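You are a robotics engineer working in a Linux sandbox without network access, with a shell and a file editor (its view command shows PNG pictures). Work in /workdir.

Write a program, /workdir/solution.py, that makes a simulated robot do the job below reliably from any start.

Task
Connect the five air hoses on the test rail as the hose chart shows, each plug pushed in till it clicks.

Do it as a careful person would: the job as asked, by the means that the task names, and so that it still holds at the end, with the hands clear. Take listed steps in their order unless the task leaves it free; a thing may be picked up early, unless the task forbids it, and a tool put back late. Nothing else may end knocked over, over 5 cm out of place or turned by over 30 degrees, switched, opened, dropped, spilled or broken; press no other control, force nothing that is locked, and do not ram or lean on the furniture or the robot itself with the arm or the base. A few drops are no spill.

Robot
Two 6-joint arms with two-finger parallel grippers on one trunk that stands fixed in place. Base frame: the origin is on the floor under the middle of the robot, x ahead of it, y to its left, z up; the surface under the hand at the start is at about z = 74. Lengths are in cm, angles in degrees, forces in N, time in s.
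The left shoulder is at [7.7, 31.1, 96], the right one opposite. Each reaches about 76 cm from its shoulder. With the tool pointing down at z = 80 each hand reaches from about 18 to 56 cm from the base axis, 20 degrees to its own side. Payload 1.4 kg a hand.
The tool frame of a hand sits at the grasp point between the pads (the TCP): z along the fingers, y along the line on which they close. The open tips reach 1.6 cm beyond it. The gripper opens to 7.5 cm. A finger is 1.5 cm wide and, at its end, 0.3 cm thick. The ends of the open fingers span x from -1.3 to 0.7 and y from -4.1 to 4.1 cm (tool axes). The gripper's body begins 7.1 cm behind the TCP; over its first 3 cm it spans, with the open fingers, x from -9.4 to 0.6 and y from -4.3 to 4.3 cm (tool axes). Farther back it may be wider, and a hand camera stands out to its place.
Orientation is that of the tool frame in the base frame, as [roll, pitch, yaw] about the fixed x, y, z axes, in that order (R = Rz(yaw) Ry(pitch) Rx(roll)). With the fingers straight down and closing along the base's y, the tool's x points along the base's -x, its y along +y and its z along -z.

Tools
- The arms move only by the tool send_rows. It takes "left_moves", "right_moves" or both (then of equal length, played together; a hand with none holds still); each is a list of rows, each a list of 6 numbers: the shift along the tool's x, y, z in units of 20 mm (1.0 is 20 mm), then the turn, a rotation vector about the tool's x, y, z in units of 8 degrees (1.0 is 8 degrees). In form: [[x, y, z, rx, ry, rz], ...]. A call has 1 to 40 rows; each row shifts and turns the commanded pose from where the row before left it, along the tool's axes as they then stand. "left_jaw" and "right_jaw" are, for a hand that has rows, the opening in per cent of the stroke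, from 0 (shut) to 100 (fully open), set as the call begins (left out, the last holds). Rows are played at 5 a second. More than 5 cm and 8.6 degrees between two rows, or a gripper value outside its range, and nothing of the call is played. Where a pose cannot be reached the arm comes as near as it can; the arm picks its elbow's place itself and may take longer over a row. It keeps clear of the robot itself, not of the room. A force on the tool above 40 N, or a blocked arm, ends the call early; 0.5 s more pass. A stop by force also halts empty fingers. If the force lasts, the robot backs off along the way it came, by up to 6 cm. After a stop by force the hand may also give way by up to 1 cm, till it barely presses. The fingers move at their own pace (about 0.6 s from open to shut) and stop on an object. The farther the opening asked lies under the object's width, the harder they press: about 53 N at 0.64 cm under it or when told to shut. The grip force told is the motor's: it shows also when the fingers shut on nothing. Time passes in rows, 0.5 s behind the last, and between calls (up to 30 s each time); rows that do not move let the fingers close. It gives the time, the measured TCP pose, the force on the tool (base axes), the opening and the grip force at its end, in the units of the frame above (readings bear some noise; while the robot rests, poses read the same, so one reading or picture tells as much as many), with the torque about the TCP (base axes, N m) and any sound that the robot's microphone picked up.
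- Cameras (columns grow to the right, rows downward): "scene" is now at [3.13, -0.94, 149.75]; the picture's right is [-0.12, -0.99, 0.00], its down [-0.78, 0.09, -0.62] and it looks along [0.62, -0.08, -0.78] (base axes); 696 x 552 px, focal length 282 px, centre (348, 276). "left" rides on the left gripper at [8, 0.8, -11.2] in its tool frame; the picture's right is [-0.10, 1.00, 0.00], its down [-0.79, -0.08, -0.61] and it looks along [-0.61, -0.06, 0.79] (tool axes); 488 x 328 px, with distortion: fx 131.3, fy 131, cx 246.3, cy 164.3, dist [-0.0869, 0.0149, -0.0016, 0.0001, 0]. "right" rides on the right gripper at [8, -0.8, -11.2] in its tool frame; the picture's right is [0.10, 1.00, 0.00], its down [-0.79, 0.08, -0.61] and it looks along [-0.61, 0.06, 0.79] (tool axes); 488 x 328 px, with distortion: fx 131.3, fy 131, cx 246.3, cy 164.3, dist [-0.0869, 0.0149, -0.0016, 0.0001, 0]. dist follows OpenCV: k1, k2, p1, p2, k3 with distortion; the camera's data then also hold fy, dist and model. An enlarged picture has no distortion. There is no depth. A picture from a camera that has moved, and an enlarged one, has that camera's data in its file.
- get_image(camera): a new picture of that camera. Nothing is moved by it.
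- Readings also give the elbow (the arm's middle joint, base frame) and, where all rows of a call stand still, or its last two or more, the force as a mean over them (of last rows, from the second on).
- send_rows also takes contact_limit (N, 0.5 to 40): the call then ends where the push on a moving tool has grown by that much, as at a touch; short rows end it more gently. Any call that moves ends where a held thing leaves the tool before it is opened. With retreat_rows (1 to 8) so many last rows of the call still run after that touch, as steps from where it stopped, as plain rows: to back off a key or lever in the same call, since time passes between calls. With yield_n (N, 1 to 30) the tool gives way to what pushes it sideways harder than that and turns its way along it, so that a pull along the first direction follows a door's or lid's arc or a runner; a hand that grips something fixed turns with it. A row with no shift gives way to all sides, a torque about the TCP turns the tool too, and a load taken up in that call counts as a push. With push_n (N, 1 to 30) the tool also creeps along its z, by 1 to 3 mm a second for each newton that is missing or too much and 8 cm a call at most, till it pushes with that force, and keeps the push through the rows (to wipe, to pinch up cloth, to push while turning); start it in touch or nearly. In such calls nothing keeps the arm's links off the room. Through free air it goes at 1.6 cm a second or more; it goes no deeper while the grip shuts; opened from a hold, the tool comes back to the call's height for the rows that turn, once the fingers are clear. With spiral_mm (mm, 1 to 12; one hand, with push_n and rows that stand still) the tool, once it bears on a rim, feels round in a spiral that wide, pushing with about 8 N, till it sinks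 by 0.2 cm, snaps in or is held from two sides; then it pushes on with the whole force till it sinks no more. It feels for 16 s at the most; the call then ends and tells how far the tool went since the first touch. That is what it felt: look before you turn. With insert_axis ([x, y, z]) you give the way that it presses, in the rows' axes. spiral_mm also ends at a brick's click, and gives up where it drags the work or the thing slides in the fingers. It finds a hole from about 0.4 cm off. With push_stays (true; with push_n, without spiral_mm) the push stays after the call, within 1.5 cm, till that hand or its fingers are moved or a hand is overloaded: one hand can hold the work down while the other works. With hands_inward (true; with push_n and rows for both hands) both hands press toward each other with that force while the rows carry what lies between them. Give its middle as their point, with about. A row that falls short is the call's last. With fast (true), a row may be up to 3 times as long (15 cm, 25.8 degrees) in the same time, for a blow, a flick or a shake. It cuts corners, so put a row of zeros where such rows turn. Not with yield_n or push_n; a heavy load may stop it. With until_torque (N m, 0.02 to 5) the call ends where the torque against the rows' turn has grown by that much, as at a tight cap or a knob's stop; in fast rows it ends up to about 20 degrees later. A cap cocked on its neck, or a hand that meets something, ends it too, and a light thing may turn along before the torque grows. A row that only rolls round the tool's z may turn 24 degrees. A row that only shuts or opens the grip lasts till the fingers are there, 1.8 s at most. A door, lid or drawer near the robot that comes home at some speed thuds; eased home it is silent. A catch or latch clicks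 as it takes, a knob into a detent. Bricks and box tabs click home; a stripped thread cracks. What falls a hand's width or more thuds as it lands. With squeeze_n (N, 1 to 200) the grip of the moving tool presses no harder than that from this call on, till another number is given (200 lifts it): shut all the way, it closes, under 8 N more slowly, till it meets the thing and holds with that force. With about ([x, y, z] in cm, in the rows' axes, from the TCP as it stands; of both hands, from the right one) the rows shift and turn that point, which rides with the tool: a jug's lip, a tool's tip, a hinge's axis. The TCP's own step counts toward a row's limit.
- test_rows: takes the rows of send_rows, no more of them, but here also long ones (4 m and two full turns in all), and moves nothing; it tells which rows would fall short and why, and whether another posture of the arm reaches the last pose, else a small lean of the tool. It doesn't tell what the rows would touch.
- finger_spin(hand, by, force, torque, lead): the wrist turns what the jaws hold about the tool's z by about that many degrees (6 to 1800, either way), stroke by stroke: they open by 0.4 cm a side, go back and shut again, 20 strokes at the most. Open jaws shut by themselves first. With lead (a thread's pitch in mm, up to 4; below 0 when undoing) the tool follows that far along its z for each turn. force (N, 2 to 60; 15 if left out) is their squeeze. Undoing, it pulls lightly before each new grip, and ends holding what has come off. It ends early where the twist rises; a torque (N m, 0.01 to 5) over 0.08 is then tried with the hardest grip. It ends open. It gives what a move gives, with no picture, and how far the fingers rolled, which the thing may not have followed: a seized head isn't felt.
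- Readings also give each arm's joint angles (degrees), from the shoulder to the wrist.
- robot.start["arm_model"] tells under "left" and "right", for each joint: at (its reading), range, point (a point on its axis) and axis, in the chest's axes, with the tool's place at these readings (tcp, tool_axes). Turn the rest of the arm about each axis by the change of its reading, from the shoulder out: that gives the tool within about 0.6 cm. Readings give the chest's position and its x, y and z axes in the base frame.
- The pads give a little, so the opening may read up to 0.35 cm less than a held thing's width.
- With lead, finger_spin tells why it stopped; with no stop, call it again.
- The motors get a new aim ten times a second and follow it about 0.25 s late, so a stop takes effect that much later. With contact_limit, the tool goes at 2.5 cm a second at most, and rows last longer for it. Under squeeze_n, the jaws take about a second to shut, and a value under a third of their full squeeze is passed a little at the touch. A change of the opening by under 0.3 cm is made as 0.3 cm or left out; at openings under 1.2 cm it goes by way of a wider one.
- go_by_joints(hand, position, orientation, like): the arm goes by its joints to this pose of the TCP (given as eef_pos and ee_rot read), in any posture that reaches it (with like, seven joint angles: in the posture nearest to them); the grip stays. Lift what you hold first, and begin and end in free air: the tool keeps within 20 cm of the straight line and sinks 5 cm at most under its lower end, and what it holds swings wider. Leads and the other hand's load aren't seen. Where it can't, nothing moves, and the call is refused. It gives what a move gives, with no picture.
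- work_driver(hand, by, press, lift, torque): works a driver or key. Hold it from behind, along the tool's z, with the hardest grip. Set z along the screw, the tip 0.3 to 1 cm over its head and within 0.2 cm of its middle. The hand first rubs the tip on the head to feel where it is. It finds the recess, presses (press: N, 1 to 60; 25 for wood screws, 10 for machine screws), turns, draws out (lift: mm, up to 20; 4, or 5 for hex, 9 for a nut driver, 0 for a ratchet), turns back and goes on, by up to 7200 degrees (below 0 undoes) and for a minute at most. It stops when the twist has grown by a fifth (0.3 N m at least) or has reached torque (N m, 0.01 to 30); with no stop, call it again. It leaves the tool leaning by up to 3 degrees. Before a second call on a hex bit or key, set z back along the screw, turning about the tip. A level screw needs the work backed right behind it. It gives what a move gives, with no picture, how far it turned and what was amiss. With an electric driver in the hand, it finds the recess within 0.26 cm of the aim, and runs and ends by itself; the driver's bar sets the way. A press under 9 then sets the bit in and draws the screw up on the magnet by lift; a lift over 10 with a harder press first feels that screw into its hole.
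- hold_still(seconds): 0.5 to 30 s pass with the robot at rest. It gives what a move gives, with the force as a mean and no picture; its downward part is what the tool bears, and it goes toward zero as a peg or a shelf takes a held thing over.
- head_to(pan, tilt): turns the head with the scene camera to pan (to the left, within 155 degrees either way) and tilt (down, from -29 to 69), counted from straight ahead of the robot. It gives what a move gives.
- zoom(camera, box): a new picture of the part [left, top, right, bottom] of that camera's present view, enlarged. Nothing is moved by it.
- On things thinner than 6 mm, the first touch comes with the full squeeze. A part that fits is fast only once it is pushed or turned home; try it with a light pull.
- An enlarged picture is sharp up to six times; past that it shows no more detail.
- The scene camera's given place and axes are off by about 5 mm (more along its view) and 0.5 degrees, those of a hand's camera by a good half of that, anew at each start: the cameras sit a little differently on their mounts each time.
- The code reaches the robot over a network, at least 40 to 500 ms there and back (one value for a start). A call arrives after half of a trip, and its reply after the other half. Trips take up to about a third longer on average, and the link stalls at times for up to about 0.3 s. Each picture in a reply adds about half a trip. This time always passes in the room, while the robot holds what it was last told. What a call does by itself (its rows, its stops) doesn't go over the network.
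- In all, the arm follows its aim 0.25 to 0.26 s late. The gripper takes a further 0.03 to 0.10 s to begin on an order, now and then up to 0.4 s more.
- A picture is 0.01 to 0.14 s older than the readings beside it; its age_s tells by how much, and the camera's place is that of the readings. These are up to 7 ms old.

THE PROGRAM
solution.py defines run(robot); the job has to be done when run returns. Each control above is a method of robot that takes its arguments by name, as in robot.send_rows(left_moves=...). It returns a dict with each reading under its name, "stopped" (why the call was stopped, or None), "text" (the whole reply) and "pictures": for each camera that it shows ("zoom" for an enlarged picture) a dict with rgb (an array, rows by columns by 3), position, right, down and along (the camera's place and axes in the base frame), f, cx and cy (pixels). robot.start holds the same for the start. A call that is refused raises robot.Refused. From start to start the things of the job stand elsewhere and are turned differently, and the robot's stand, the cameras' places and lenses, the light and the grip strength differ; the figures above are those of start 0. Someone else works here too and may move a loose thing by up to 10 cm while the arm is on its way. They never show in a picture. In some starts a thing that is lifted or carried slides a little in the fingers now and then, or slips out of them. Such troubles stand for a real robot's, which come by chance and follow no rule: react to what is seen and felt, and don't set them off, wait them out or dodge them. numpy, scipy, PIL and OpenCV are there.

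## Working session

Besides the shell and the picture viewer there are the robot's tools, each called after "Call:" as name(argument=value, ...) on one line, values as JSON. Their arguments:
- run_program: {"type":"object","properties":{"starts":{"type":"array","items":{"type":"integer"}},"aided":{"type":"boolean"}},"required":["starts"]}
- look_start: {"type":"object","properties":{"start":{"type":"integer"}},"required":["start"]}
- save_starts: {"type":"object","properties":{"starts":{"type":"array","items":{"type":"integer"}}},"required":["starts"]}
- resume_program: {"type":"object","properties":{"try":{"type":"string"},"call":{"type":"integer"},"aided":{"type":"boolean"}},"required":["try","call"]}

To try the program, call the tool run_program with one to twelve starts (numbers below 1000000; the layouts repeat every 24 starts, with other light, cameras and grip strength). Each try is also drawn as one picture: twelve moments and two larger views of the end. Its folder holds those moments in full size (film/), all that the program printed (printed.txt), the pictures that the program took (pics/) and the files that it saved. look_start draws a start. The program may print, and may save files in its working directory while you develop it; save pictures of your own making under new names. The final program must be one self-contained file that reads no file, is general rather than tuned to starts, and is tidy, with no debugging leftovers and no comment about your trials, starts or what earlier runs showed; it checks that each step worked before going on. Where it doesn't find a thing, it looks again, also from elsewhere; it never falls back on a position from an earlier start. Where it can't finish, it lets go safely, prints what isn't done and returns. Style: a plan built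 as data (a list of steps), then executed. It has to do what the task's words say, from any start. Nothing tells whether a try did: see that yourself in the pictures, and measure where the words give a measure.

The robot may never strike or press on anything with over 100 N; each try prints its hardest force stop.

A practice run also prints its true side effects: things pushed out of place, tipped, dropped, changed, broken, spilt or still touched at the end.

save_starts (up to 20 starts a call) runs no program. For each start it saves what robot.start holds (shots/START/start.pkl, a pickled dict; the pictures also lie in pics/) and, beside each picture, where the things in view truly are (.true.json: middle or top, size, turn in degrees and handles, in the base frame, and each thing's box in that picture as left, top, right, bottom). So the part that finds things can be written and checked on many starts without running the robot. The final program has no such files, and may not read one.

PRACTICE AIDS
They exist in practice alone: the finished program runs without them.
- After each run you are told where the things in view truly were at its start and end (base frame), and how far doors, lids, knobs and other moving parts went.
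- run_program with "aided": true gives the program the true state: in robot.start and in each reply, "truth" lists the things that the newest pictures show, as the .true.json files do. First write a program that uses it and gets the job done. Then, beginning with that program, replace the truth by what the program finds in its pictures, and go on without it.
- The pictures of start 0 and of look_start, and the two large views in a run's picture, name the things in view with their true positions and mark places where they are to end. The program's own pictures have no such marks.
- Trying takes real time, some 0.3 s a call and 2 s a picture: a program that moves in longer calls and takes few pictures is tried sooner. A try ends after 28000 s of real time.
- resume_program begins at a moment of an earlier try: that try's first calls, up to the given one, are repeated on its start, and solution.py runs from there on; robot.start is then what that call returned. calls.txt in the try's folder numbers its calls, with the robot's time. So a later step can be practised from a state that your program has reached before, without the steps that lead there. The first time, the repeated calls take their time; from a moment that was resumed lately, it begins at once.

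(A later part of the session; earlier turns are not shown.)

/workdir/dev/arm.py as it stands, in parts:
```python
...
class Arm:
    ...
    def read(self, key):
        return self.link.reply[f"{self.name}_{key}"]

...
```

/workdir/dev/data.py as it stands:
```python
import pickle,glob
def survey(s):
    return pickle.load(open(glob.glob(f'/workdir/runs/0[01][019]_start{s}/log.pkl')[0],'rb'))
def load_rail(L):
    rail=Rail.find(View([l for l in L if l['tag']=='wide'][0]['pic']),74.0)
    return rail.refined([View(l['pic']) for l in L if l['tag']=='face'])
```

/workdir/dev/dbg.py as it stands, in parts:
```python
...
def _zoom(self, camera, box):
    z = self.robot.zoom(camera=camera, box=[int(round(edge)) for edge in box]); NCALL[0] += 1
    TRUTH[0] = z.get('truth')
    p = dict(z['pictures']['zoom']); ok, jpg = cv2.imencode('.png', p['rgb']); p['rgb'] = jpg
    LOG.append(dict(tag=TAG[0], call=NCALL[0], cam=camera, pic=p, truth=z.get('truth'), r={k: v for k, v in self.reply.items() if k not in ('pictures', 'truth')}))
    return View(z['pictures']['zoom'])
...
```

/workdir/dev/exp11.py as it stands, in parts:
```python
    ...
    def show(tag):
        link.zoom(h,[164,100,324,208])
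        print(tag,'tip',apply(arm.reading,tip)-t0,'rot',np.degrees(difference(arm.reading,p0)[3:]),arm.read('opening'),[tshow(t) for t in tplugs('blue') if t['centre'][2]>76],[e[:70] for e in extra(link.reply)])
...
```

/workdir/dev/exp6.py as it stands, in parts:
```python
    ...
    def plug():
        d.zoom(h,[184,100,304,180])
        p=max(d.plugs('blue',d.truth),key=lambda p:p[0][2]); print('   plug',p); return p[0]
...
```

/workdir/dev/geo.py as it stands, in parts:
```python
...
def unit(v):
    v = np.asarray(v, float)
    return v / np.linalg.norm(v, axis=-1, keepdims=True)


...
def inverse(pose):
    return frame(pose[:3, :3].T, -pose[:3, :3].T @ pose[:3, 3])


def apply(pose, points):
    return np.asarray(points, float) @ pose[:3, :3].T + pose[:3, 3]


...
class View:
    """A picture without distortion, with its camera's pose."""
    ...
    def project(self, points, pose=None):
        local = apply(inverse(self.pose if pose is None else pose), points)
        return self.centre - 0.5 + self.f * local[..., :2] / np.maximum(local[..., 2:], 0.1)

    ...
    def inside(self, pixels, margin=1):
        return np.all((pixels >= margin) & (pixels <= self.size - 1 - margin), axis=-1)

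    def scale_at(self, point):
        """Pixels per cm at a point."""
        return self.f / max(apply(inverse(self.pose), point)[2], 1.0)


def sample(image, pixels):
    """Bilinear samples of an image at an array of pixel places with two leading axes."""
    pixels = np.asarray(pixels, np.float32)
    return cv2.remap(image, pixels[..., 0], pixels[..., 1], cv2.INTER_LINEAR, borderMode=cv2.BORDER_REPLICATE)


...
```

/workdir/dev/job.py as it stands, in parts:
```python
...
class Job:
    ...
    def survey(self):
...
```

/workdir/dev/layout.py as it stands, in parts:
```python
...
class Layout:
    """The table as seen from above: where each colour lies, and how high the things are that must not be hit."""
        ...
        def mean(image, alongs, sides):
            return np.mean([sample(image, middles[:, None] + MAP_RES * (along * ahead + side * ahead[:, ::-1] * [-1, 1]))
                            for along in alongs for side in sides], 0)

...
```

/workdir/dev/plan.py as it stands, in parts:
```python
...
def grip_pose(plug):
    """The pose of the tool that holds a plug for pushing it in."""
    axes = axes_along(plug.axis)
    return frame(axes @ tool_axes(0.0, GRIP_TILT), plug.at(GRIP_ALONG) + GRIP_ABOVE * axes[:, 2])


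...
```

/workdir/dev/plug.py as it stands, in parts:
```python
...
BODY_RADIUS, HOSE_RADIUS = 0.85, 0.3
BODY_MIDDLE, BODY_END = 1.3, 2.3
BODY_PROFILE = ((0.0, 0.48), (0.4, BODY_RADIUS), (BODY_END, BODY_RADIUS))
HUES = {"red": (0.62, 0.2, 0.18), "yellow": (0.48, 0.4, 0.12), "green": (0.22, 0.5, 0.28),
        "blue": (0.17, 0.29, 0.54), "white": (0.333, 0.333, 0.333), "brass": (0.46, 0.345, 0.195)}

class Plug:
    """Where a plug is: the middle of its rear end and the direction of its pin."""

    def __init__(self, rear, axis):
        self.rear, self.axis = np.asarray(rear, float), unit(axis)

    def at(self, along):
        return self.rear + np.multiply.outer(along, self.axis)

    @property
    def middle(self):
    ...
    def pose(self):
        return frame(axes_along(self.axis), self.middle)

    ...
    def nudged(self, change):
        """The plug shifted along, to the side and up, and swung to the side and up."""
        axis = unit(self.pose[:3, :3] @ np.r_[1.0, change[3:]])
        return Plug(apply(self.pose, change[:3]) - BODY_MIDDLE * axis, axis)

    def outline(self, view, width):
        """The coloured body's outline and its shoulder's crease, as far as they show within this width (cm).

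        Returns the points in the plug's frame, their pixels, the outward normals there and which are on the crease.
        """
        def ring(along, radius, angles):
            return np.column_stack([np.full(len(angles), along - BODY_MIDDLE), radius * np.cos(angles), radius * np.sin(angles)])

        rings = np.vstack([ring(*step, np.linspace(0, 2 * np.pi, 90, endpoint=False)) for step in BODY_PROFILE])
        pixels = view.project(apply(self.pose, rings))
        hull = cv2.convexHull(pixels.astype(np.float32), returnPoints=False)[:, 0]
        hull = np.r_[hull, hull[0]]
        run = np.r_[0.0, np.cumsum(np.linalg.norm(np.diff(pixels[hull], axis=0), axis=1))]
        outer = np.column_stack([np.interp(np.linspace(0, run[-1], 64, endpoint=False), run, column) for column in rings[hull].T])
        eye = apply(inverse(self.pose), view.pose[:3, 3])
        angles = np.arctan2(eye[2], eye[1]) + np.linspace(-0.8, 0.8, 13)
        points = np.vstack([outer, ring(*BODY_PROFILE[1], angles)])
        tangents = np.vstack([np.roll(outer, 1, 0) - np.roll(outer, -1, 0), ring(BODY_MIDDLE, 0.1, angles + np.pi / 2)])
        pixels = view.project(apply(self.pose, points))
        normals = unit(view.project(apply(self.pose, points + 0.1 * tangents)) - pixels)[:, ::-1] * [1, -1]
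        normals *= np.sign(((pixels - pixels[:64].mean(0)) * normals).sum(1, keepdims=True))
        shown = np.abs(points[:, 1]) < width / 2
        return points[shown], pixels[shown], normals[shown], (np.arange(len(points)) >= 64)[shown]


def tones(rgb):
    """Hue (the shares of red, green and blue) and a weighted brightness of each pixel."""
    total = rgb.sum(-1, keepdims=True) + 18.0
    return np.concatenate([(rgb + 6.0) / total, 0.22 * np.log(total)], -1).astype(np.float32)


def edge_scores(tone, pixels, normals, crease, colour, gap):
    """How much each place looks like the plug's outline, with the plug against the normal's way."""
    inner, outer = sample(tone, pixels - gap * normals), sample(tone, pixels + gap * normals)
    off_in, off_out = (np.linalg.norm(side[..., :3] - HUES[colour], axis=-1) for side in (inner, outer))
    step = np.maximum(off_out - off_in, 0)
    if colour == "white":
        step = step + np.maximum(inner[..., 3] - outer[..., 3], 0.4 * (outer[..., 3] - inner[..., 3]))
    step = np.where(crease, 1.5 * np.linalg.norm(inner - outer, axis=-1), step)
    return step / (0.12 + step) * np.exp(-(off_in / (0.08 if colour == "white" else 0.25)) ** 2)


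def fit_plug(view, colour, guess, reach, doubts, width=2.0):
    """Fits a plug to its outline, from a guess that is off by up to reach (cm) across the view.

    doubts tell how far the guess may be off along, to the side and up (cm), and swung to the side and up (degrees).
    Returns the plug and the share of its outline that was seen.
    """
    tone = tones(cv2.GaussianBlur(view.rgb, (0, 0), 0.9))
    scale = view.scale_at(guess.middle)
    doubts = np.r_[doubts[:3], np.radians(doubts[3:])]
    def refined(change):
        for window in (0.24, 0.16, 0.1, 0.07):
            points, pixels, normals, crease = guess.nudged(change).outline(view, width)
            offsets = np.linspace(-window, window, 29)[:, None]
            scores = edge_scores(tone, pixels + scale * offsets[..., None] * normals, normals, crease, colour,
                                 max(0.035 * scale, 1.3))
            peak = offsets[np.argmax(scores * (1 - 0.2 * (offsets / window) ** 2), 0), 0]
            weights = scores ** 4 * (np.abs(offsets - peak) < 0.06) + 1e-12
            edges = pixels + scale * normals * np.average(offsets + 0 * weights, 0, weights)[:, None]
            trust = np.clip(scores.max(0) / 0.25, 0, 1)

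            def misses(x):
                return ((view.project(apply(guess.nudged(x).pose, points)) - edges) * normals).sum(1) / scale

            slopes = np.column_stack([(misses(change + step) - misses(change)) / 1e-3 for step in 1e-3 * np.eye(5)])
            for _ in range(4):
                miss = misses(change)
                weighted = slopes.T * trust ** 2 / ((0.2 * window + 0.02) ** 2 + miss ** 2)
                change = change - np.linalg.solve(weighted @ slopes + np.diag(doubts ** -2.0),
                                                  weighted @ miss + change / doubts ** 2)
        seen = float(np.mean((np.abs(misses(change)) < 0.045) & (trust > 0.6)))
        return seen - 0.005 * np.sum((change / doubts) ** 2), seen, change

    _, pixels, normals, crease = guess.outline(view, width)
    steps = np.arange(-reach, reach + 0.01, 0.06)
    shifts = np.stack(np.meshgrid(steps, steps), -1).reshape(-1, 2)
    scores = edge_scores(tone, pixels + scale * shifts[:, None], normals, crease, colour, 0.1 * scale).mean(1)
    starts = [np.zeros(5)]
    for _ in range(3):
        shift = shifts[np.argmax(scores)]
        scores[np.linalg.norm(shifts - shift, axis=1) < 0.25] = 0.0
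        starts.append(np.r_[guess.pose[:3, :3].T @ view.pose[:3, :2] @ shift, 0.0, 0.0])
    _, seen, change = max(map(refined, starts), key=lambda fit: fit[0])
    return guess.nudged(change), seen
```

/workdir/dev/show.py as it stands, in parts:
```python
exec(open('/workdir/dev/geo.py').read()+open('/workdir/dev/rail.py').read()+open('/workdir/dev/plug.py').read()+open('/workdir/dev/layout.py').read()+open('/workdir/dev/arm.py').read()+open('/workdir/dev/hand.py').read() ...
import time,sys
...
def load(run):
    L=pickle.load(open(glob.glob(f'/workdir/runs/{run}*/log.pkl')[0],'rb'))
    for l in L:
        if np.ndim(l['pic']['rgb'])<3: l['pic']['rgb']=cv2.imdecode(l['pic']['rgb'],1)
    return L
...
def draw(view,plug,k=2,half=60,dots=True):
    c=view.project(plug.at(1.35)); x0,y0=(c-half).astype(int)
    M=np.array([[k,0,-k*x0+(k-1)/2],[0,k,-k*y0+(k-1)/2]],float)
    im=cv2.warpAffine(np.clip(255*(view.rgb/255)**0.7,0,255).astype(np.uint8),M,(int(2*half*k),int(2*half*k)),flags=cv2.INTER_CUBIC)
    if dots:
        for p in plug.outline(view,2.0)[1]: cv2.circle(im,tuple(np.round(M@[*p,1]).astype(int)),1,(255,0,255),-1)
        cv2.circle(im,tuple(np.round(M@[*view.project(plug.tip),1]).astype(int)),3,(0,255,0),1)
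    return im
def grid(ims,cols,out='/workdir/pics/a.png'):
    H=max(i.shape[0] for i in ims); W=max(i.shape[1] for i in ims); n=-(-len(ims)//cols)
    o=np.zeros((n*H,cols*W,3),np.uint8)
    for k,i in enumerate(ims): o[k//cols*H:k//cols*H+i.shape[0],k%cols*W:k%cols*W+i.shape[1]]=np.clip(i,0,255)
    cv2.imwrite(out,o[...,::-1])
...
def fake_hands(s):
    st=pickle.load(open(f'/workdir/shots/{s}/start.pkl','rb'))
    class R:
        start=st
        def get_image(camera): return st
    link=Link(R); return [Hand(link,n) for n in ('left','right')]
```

View /workdir/pics/a.png

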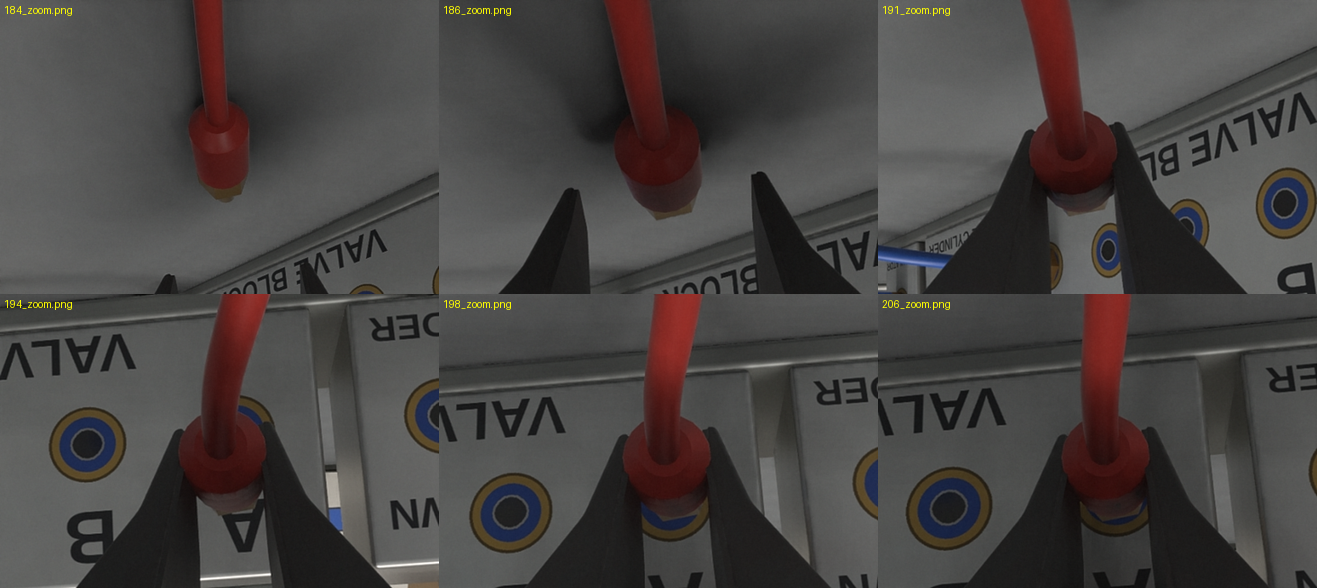

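```bash
cd /workdir; cat > dev/t_crop.py <<'E'
exec(open('/workdir/dev/show.py').read())
P='/workdir/runs/029_start3/pics/'
ims=[]
for n in (157,160,164,191,194,198,206,210):
    im=cv2.imread(P+f'{n:03d}_zoom.png')[...,::-1].astype(np.float32)
    c=im[110:270,164:324]
    ims.append(cv2.resize(255*(c/c.max())**0.6,None,fx=2.1,fy=2.1,interpolation=cv2.INTER_CUBIC))
grid(ims,4)
E
python dev/t_crop.py; cat runs/029_start3/pics/198_zoom.json | head -c 900
```

```text
{"position": [32.41, 12.63, 84.15], "right": [0.0867, 0.9936, 0.0737], "down": [0.3178, -0.0976, 0.9431], "along": [0.9442, -0.0583, -0.3242], "f": 768.0, "cx": 261.0, "cy": 257.9, "age_s": 0.044}
```

View /workdir/pics/a.png

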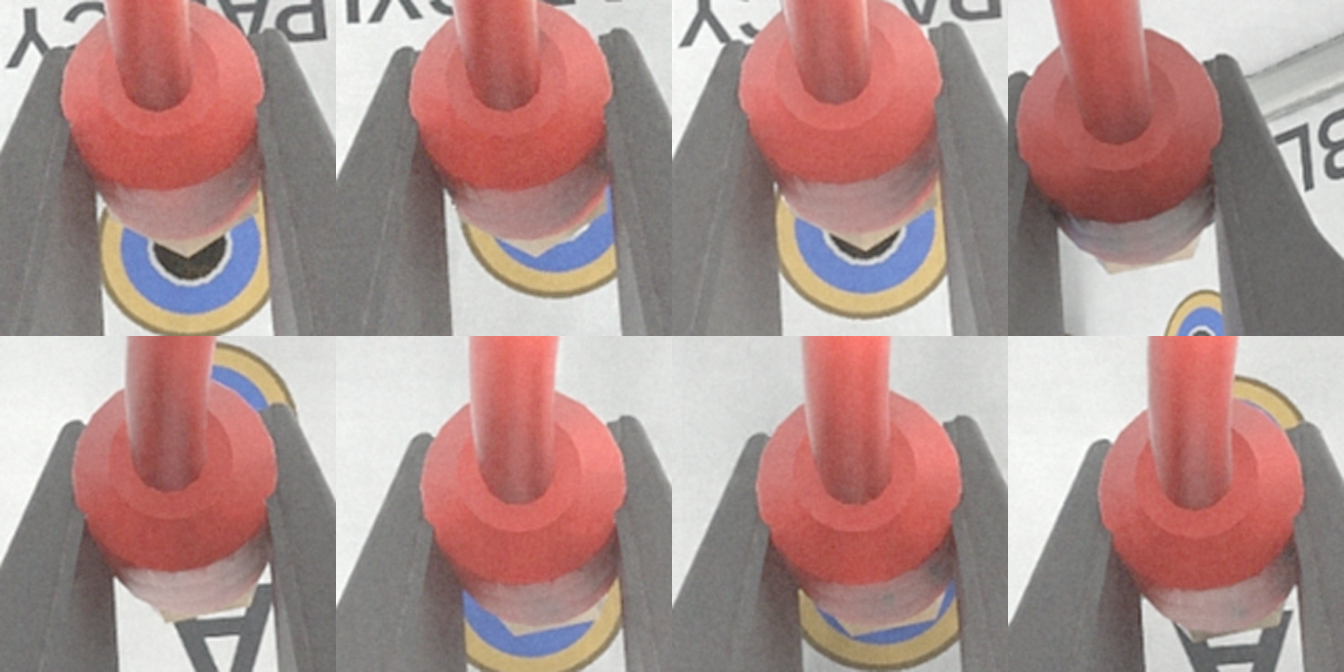

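```bash
cd /workdir; for d in runs/010_start{1,2,3,4,12} runs/011_start{13,23} runs/026* runs/027* runs/028* runs/029*; do echo $d $(stat -c %y $d/solution.py | cut -c12-19) $(stat -c %y $d/printed.txt | cut -c12-19) $(ls -tr $d/pics | head -1 | xargs -I{} stat -c %y $d/pics/{} | cut -c12-19) $(tail -1 $d/calls.txt); done; nproc; free -m
```

```text
runs/010_start1 05:23:15 05:23:36 00:00:00 13 7.6 s zoom
runs/010_start2 05:22:49 05:23:11 00:00:00 16 10.9 s zoom
runs/010_start3 05:22:49 05:23:06 00:00:00 13 5.8 s zoom
runs/010_start4 05:23:51 05:24:12 00:00:00 15 12.8 s zoom
runs/010_start12 05:23:49 05:24:02 00:00:00 13 3.0 s zoom
runs/011_start13 05:24:46 05:25:02 00:00:00 13 3.9 s zoom
runs/011_start23 05:25:33 05:25:45 00:00:00 13 6.6 s zoom
runs/026_start3 06:23:35 06:27:46 00:00:00 88 160.5 s send_rows
runs/027_start3 06:29:50 06:36:21 00:00:00 105 198.0 s send_rows
runs/028_start3 06:39:26 06:41:18 00:00:00 55 68.8 s zoom
runs/029_start3 06:56:33 07:10:28 00:00:00 206 455.5 s send_rows
2
               total        used        free      shared  buff/cache   available
Mem:            3984         327        3571          13         306        3657
Swap:              0           0           0
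```

```bash
cd /workdir; cat > dev/t_ch.py <<'E'
exec(open('/workdir/dev/show.py').read())
import json
ims=[]
for s in (0,1,5,15,16,22):
    im=cv2.imread(f'/workdir/shots/{s}/pics/000_scene.png')[...,::-1]
    T=json.load(open(f'/workdir/shots/{s}/pics/000_scene.true.json'))
    T=T if isinstance(T,list) else T.get('things',T)
    t=[t for t in T if 'chart' in t['name']][0]; print(t)
    l,tp,r,b=t['box']; c=im[max(tp-8,0):b+8,max(l-8,0):r+8]
    ims.append(cv2.resize(c,None,fx=3,fy=3,interpolation=cv2.INTER_CUBIC))
grid(ims,3)
E
python dev/t_ch.py; cat dev/data.py
```

```text
import pickle,glob
def survey(s):
    return pickle.load(open(glob.glob(f'/workdir/runs/0[01][019]_start{s}/log.pkl')[0],'rb'))
def load_rail(L):
    rail=Rail.find(View([l for l in L if l['tag']=='wide'][0]['pic']),74.0)
    return rail.refined([View(l['pic']) for l in L if l['tag']=='face'])Traceback (most recent call last):
  File "/workdir/dev/t_ch.py", line 8, in <module>
    t=[t for t in T if 'chart' in t['name']][0]; print(t)
      ~~~~~~~~~~~~~~~~~~~~~~~~~~~~~~~~~~~~~~^^^
IndexError: list index out of range
```

View /workdir/pics/a.png

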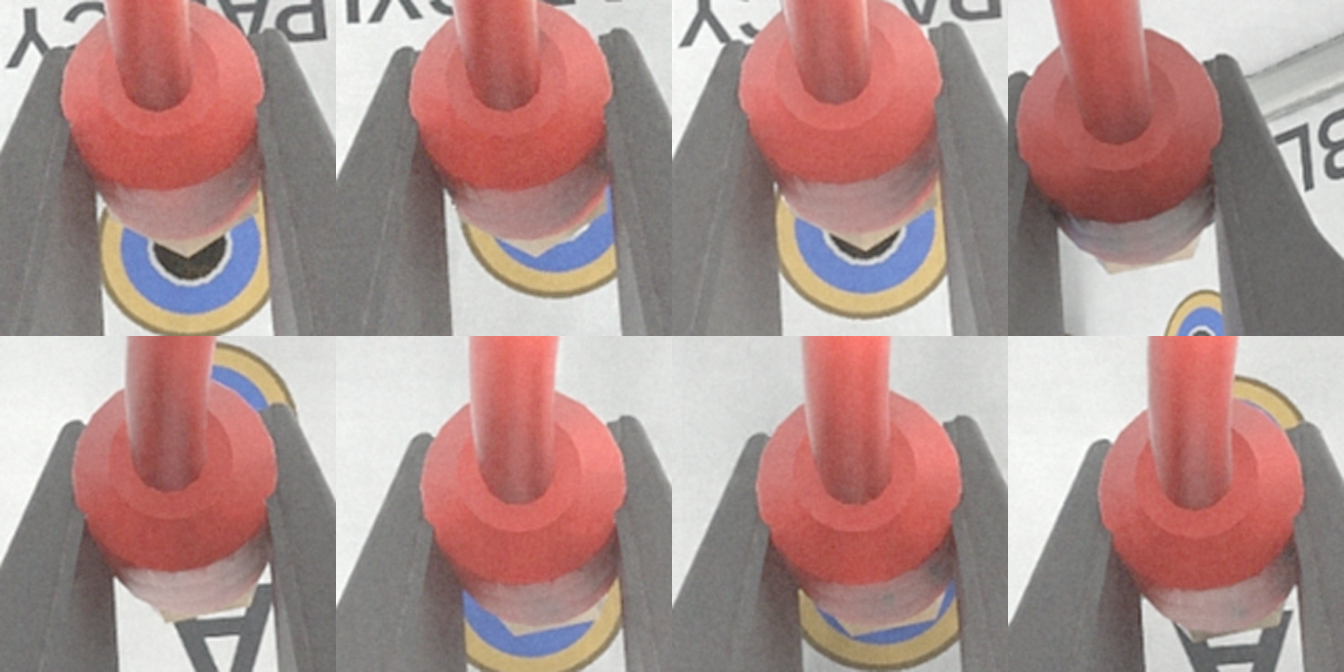

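```bash
cd /workdir; cat > dev/t_ch.py <<'E'
exec(open('/workdir/dev/show.py').read())
ims=[]
for s in (0,1,5,15,16,22):
    L=survey(s); rail=load_rail(L)
    if s==0: print([(l['tag'],l['pic']['rgb'].shape,round(l['pic']['f'])) for l in L])
    lay=Layout([View(l['pic']) for l in L if l['tag']=='table'],rail,{})
    m=(lay.gaps[-1]==0); P=lay.places[m]
    for v in lay.views:
        px=v.project(P)
        if v.inside(px).mean()>0.5:
            l,t=px.min(0).astype(int).clip(0); r,b=px.max(0).astype(int)
            ims.append(cv2.resize(v.rgb[t:b,l:r],None,fx=1.5,fy=1.5,interpolation=cv2.INTER_CUBIC)); break
grid(ims,3)
E
python dev/t_ch.py
```

```text
[('', (552, 696, 3), 282), ('wide', (552, 696, 3), 791), ('face', (552, 696, 3), 1692), ('face', (552, 696, 3), 1692), ('face', (552, 696, 3), 1692), ('table', (552, 696, 3), 953), ('table', (552, 696, 3), 948), ('red air hose', (552, 696, 3), 1692), ('yellow air hose', (552, 696, 3), 1692), ('green air hose', (552, 696, 3), 1692), ('white air hose', (552, 696, 3), 1692), ('blue air hose', (552, 696, 3), 1692)]
```

View /workdir/pics/a.png

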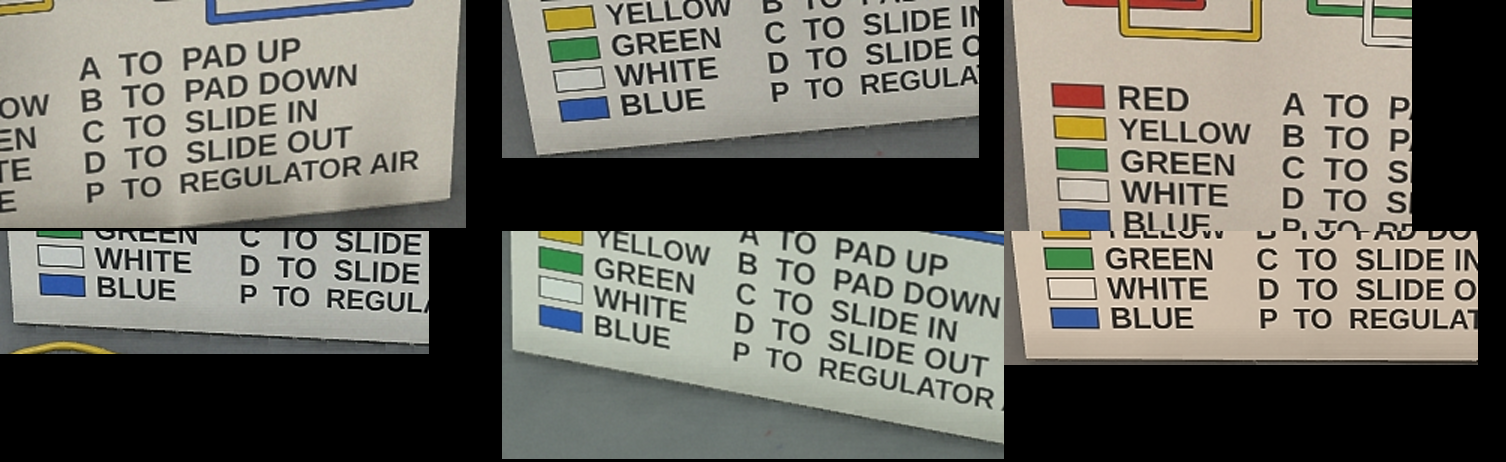

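```bash
cd /workdir; cp dev/plug.py dev/plug_v2.py; python - <<'E'
s=open('dev/plug.py').read()
a=s.index("    def outline(self"); b=s.index("def tones")
s=s[:a]+'''    def outline(self, view, width):
        """The coloured body's outline and its shoulder's crease, as far as they show within this width (cm)."""
        def ring(along, radius, angles):
            return np.column_stack([np.full(len(angles), along - BODY_MIDDLE), radius * np.cos(angles), radius * np.sin(angles)])

        def pixels_of(points):
            return view.project(apply(self.pose, points))

        rings = np.vstack([ring(*step, np.linspace(0, 2 * np.pi, 90, endpoint=False)) for step in BODY_PROFILE])
        hull = cv2.convexHull(pixels_of(rings).astype(np.float32), returnPoints=False)[:, 0]
        hull = rings[np.r_[hull, hull[0]]]
        run = np.r_[0.0, np.cumsum(np.linalg.norm(np.diff(pixels_of(hull), axis=0), axis=1))]
        outer = np.column_stack([np.interp(np.linspace(0, run[-1], 64, endpoint=False), run, column) for column in hull.T])
        eye = apply(inverse(self.pose), view.pose[:3, 3])
        angles = np.arctan2(eye[2], eye[1]) + np.linspace(-0.8, 0.8, 13)
        points = np.vstack([outer, ring(*BODY_PROFILE[1], angles)])
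        tangents = np.vstack([np.roll(outer, 1, 0) - np.roll(outer, -1, 0), ring(BODY_MIDDLE, 0.1, angles + np.pi / 2)])
        pixels = pixels_of(points)
        normals = unit(pixels_of(points + 0.1 * tangents) - pixels)[:, ::-1] * [1, -1]
        normals *= np.sign(((pixels - pixels[:64].mean(0)) * normals).sum(1, keepdims=True))
        crease, front = np.arange(len(points)) >= 64, points[:, 0] > BODY_END - BODY_MIDDLE - 0.01
        flank = pixels_of(points * [0.0, 0.95, 1.0] - [0.1, 0.0, 0.0])
        shown = np.abs(points[:, 1]) < width / 2
        return Outline(*(part[shown] for part in (points, pixels, normals, crease, front, flank)))


'''+s[b:]
s=s.replace('''

class Plug:''','''
Outline = namedtuple("Outline", "points pixels normals crease front flank")


class Plug:''',1)
a=s.index("def edge_scores"); b=s.index("def fit_plug")
s=s[:a]+'''def edge_scores(tone, outline, colour, gap, shifts, carried=0.0):
    """How much the outline's points, shifted by these pixels, look like the plug's edge.

    The rear is known by its colour. The flank's sheen hides that, so the front is where the flank's own tone ends.
    """
    pixels = outline.pixels + shifts
    inner, outer = sample(tone, pixels - gap * outline.normals), sample(tone, pixels + gap * outline.normals)
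    flank = sample(tone, outline.flank + carried * shifts + 0 * pixels)
    off_in, off_out = (np.linalg.norm(side[..., :3] - HUES[colour], axis=-1) for side in (inner, outer))
    step = np.maximum(off_out - off_in, 0)
    if colour == "white":
        step = step + np.maximum(inner[..., 3] - outer[..., 3], 0.4 * (outer[..., 3] - inner[..., 3]))
    step = np.where(outline.crease, 1.5 * np.linalg.norm(inner - outer, axis=-1), step)
    ended = 2.0 * np.maximum(np.linalg.norm(outer - flank, axis=-1) - 1.5 * np.linalg.norm(inner - flank, axis=-1), 0)
    coloured = np.exp(-(off_in / (0.08 if colour == "white" else 0.25)) ** 2)
    return np.where(outline.front, ended / (0.12 + ended), coloured * step / (0.12 + step))


'''+s[b:]
s=s.replace('''            points, pixels, normals, crease = guess.nudged(change).outline(view, width)
''','''            outline = guess.nudged(change).outline(view, width)
            points, pixels, normals = outline[:3]
''').replace('''edge_scores(tone, pixels + scale * offsets[..., None] * normals, normals, crease, colour,
                                 max(0.035 * scale, 1.3))''','''edge_scores(tone, outline, colour, max(0.035 * scale, 1.3), scale * offsets[..., None] * normals)''')
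s=s.replace('''    _, pixels, normals, crease = guess.outline(view, width)
''','').replace('''edge_scores(tone, pixels + scale * shifts[:, None], normals, crease, colour, 0.1 * scale)''','''edge_scores(tone, guess.outline(view, width), colour, 0.1 * scale, scale * shifts[:, None], 1.0)''')
open('dev/plug.py','w').write(s)
g=open('dev/geo.py').read()
if 'namedtuple' not in g: open('dev/geo.py','w').write("from collections import namedtuple\n"+g)
E
cat > dev/t_029.py <<'E'
exec(open('/workdir/dev/show.py').read())
import json
P='/workdir/runs/029_start3/pics/'
hands=fake_hands(3)
def view(n):
    j=json.load(open(P+f'{n:03d}_zoom.json')); j['rgb']=cv2.imread(P+f'{n:03d}_zoom.png')[...,::-1]; return View(j)
ims=[]
nom=Plug([0,0,0],[1,0,0]); 
import os
ns=[int(f[:3]) for f in sorted(os.listdir(P)) if f.endswith('zoom.json') and json.load(open(P+f))['f']>760 and json.load(open(P+f))['f']<800]
print(ns)
for n in ns:
    if n<130: continue
    v=view(n); v.pose=inverse(inverse(grip_pose(nom)))@hands[0].camera.pose
    t=time.time(); p,q=fit_plug(v,'red',nom,0.9,[0.6,0.3,0.5,3,5],1.45)
    print(n,p.rear,f'{p.heading:.1f} {np.degrees(np.arcsin(p.axis[2])):.1f} q{q:.2f}',f'{time.time()-t:.2f}s')
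    ims.append(draw(v,p,1.5,75))
grid(ims[:24],6)
E
python dev/t_029.py
```

```text
[5, 30, 35, 51, 55, 61, 65, 81, 85, 89, 93, 98, 102, 135, 139, 154, 157, 160, 164, 169, 172, 186, 191, 194, 198, 201, 206, 210, 213, 217, 220, 223, 228, 232, 235, 240]
135 [ 0.09  0.08 -0.91] 4.2 -11.6 q0.53 0.06s
139 [ 0.16 -0.05 -0.14] 0.5 1.0 q0.89 0.06s
154 [ 0.14 -0.03 -0.14] 0.2 0.4 q0.85 0.06s
157 [ 0.03 -0.04 -0.11] 1.4 1.5 q0.72 0.07s
160 [ 0.04 -0.03 -0.12] 0.5 2.5 q0.74 0.06s
164 [ 0.07 -0.04 -0.13] 1.4 2.4 q0.73 0.06s
169 [ 0.05 -0.04 -0.11] 1.5 2.0 q0.73 0.06s
172 [ 0.21 -0.03 -0.15] -2.0 -1.0 q0.79 0.06s
186 [-0.25  0.39 -0.52] -0.4 5.2 q0.33 0.06s
191 [ 0.13 -0.03 -0.07] -0.7 -2.0 q0.88 0.06s
194 [ 0.02 -0.04 -0.04] 0.2 -1.3 q0.74 0.06s
198 [-0.   -0.03 -0.03] -0.4 -1.8 q0.81 0.06s
201 [-0.02 -0.04 -0.02] -0.2 -1.8 q0.79 0.06s
206 [-0.02 -0.04 -0.02] -0.2 -1.9 q0.79 0.06s
210 [ 0.06 -0.05 -0.05] 0.1 -1.7 q0.83 0.06s
213 [-0.06 -0.04 -0.01] 0.8 -1.4 q0.74 0.06s
217 [-0.02 -0.04 -0.03] 0.9 -1.5 q0.74 0.06s
220 [-0.13 -0.05 -0.  ] 2.1 0.1 q0.72 0.06s
223 [-0.04 -0.05 -0.03] 1.7 -1.1 q0.79 0.06s
228 [-0.04 -0.04 -0.03] 1.0 -0.8 q0.70 0.07s
232 [ 0.02 -0.05 -0.04] 0.3 -1.9 q0.85 0.06s
235 [ 0.03 -0.04 -0.04] -0.0 -2.3 q0.77 0.06s
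240 [-0.05 -0.04 -0.03] 0.5 -0.9 q0.77 0.06s
```

View /workdir/pics/a.png

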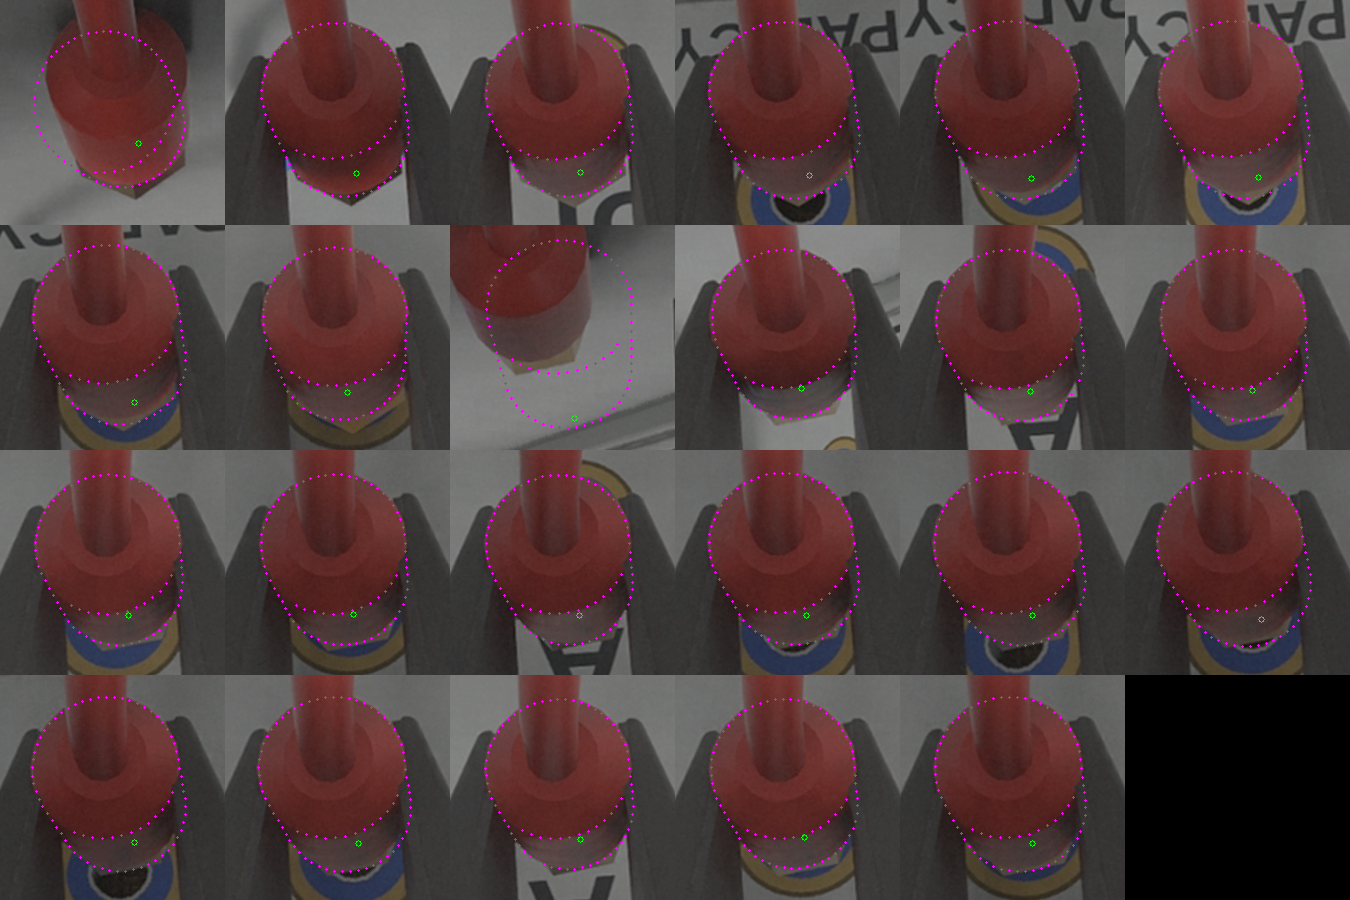

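```bash
cd /workdir; cat >> dev/plug.py <<'E'


def aim_plug(view, plug, doubt):
    """Finds where a held plug points, by the front of its body and the corners of the hexagon that show beyond it."""
    tone = tones(cv2.GaussianBlur(view.rgb, (0, 0), 0.8))
    scale, shoulder = view.scale_at(plug.middle), BODY_PROFILE[1][0]
    eye = apply(inverse(plug.pose), view.pose[:3, 3])
    angles = np.arctan2(eye[2], eye[1]) + np.linspace(-0.8, 0.8, 33)
    steps = np.radians(np.arange(-7.0, 7.1, 0.35))
    swings = np.stack(np.meshgrid(steps[8:-8], steps), -1).reshape(-1, 1, 2)

    def ring(along, radii):
        """Pixels of a ring round the plug, for each swing about the shoulder."""
        points = np.column_stack([np.full(len(angles), along - BODY_MIDDLE), radii * np.cos(angles), radii * np.sin(angles)])
        pixels = view.project(apply(plug.pose, points))
        slopes = (view.project(plug.at(along) + 0.01 * plug.pose[:3, 1:3].T) - view.project(plug.at(along))) / 0.01
        normals = unit(np.gradient(pixels, axis=0))[:, ::-1] * [1, -1]
        normals *= np.sign(((pixels - view.project(plug.at(along))) * normals).sum(1, keepdims=True))
        return pixels + (along - shoulder) * swings @ slopes, normals

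    def sides(pixels, normals):
        return (sample(tone, pixels + way * max(0.028 * scale, 1.3) * normals) for way in (-1, 1))

    def strength(step):
        return step / (0.08 + np.abs(step))

    front, outward = ring(BODY_END, BODY_RADIUS)
    flank = sample(tone, ring(BODY_MIDDLE, BODY_RADIUS)[0])
    inner, outer = sides(front, outward)
    body = strength(np.linalg.norm(outer - inner, axis=-1)).mean(1) - 0.5 * strength(np.linalg.norm(inner - flank, axis=-1)).mean(1)
    corners = []
    for roll in np.radians(np.arange(0.0, 60.0, 3.0)):
        pixels, normals = ring(HEX_END, HEX_APOTHEM / np.cos((angles - roll) % (np.pi / 3) - np.pi / 6))
        inner, outer = sides(pixels, normals)
        beyond = np.clip(((pixels - front) * outward).sum(-1) / (0.05 * scale), 0, 1)
        corners.append((beyond * (strength(np.linalg.norm(outer - inner, axis=-1)) - 0.15)).mean(1))
    scores = body + np.max(corners, 0) - 0.01 * ((swings[:, 0] / np.radians(doubt)) ** 2).sum(1)
    axis = unit(plug.pose[:3, :3] @ np.r_[1.0, swings[np.argmax(scores), 0]])
    DEBUG.update(front=front[np.argmax(scores)], score=scores.max(), body=body[np.argmax(scores)], scores=scores)
    roll = np.radians(3.0 * np.argmax(np.array(corners)[:, np.argmax(scores)]))
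    DEBUG.update(hex=ring(HEX_END, HEX_APOTHEM / np.cos((angles - roll) % (np.pi / 3) - np.pi / 6))[0][np.argmax(scores)], roll=np.degrees(roll))
    return Plug(plug.at(shoulder) - shoulder * axis, axis)
E
sed -i 's/^BODY_MIDDLE, BODY_END = 1.3, 2.3/BODY_MIDDLE, BODY_END = 1.3, 2.3\nHEX_END, HEX_APOTHEM = 3.1, 0.66\nDEBUG = {}/' dev/plug.py
cat > dev/t_029.py <<'E'
exec(open('/workdir/dev/show.py').read())
import json,os
P='/workdir/runs/029_start3/pics/'
hands=fake_hands(3)
def view(n):
    j=json.load(open(P+f'{n:03d}_zoom.json')); j['rgb']=cv2.imread(P+f'{n:03d}_zoom.png')[...,::-1]; return View(j)
ims=[]
nom=Plug([0,0,0],[1,0,0]); 
ns=[139,154,157,160,164,169,172,191,194,198,201,206,210,213,217,220,223,228,232,235,240]
F=[]
for n in ns:
    v=view(n); v.pose=inverse(inverse(grip_pose(nom)))@hands[0].camera.pose
    F.append((v,fit_plug(v,'red',nom,0.9,[0.6,0.3,0.5,3,5],1.45)[0]))
def pitch(p): return np.degrees(np.arcsin(p.axis[2]))
for HEX_APOTHEM in (0.6,0.63,0.66,0.69,0.72,0.75):
    S=[];A=[]
    for v,p in F:
        p=aim_plug(v,p,5); S.append(DEBUG['score']); A.append(pitch(p))
    print(HEX_APOTHEM,np.mean(S).round(3),np.round(A,1))
HEX_APOTHEM=float(sys.argv[1])
for n,(v,p0) in zip(ns,F):
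    t=time.time(); p=aim_plug(v,p0,5)
    print(n,f"{p.heading:.1f} {pitch(p):.1f} sc {DEBUG['score']:.2f} {DEBUG['body']:.2f} roll {DEBUG['roll']:.0f} {time.time()-t:.2f}")
    c=v.project(p.at(2.3)+[0,0,.7]); k=3; x0,y0=(c-[42,26]).astype(int)
    M=np.array([[k,0,-k*x0+(k-1)/2],[0,k,-k*y0+(k-1)/2]],float)
    im=cv2.warpAffine(np.clip(300*(v.rgb/255)**0.7,0,255).astype(np.uint8),M,(84*k,56*k),flags=cv2.INTER_CUBIC)
    for key,col in (('front',(255,0,255)),('hex',(0,255,0))):
        for q in DEBUG[key][::2]: cv2.circle(im,tuple(np.round(M@[*q,1]).astype(int)),1,col,-1)
    ims.append(im)
grid(ims[:20],5)
E
python dev/t_029.py 0.66
```

```text
0.6 0.377 [ 0.3  0.   8.5  8.7  7.2  8.3  0.8 -2.   0.1  5.2 -2.1  3.  -1.4  1.1 -0.5  0.8 -0.4  0.9 -1.9  2.3  3.3]
0.63 0.42 [ 0.3  0.   2.6  3.5  4.1  7.9  0.4 -2.   0.1  5.2 -2.1  3.  -1.4  1.4  5.4  0.8 -0.8  1.3 -1.9  1.9  2.9]
0.66 0.502 [ 0.3  0.   1.9  2.8  3.4  1.7  1.1 -2.   0.5  5.2  5.2  2.7  1.8  1.4  5.4  0.4 -0.8  1.6 -1.9  1.6  2.6]
0.69 0.592 [ 0.6  0.4  0.8  2.1  3.4  1.   0.8 -1.6 -0.2 -1.1 -1.1 -0.8 -1.  -0.3 -1.2  0.4 -0.8  0.9 -1.5 -0.5 -0.2]
0.72 0.703 [-0.1  0.   0.1  0.   0.3  0.3  0.1 -2.  -0.9 -1.8 -1.8 -0.8 -1.7 -0.7 -1.9 -1.  -1.8 -0.5 -1.9 -1.9 -0.2]
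0.75 0.748 [-0.4 -0.3 -0.6 -0.3 -0.4 -0.4 -0.6 -2.3 -2.  -2.5 -2.5 -2.6 -0.7 -1.  -2.6 -1.3 -2.5 -0.8 -2.6 -2.6 -0.2]
139 0.5 0.3 sc 0.71 0.50 roll 45 0.04
154 -0.5 0.0 sc 0.45 0.33 roll 54 0.04
157 0.7 1.9 sc 0.53 0.25 roll 36 0.04
160 -0.5 2.8 sc 0.58 0.26 roll 42 0.04
164 -1.1 3.4 sc 0.59 0.26 roll 54 0.04
169 0.8 1.7 sc 0.60 0.33 roll 36 0.04
172 0.5 1.1 sc 0.38 0.24 roll 57 0.04
191 -0.7 -2.0 sc 0.38 0.32 roll 18 0.04
194 0.9 0.5 sc 0.45 0.29 roll 0 0.04
198 -3.6 5.2 sc 0.58 0.28 roll 54 0.04
201 -2.7 5.2 sc 0.46 0.05 roll 51 0.04
206 0.5 2.7 sc 0.54 0.32 roll 48 0.04
210 2.6 1.8 sc 0.44 0.24 roll 54 0.04
213 0.5 1.4 sc 0.52 0.30 roll 39 0.04
217 -3.3 5.4 sc 0.46 0.14 roll 9 0.04
220 0.7 0.4 sc 0.50 0.33 roll 45 0.04
223 1.7 -0.8 sc 0.40 0.29 roll 54 0.05
228 2.1 1.6 sc 0.51 0.29 roll 33 0.04
232 -0.4 -1.9 sc 0.42 0.36 roll 39 0.04
235 1.4 1.6 sc 0.48 0.30 roll 48 0.04
240 0.8 2.6 sc 0.55 0.33 roll 48 0.05
```

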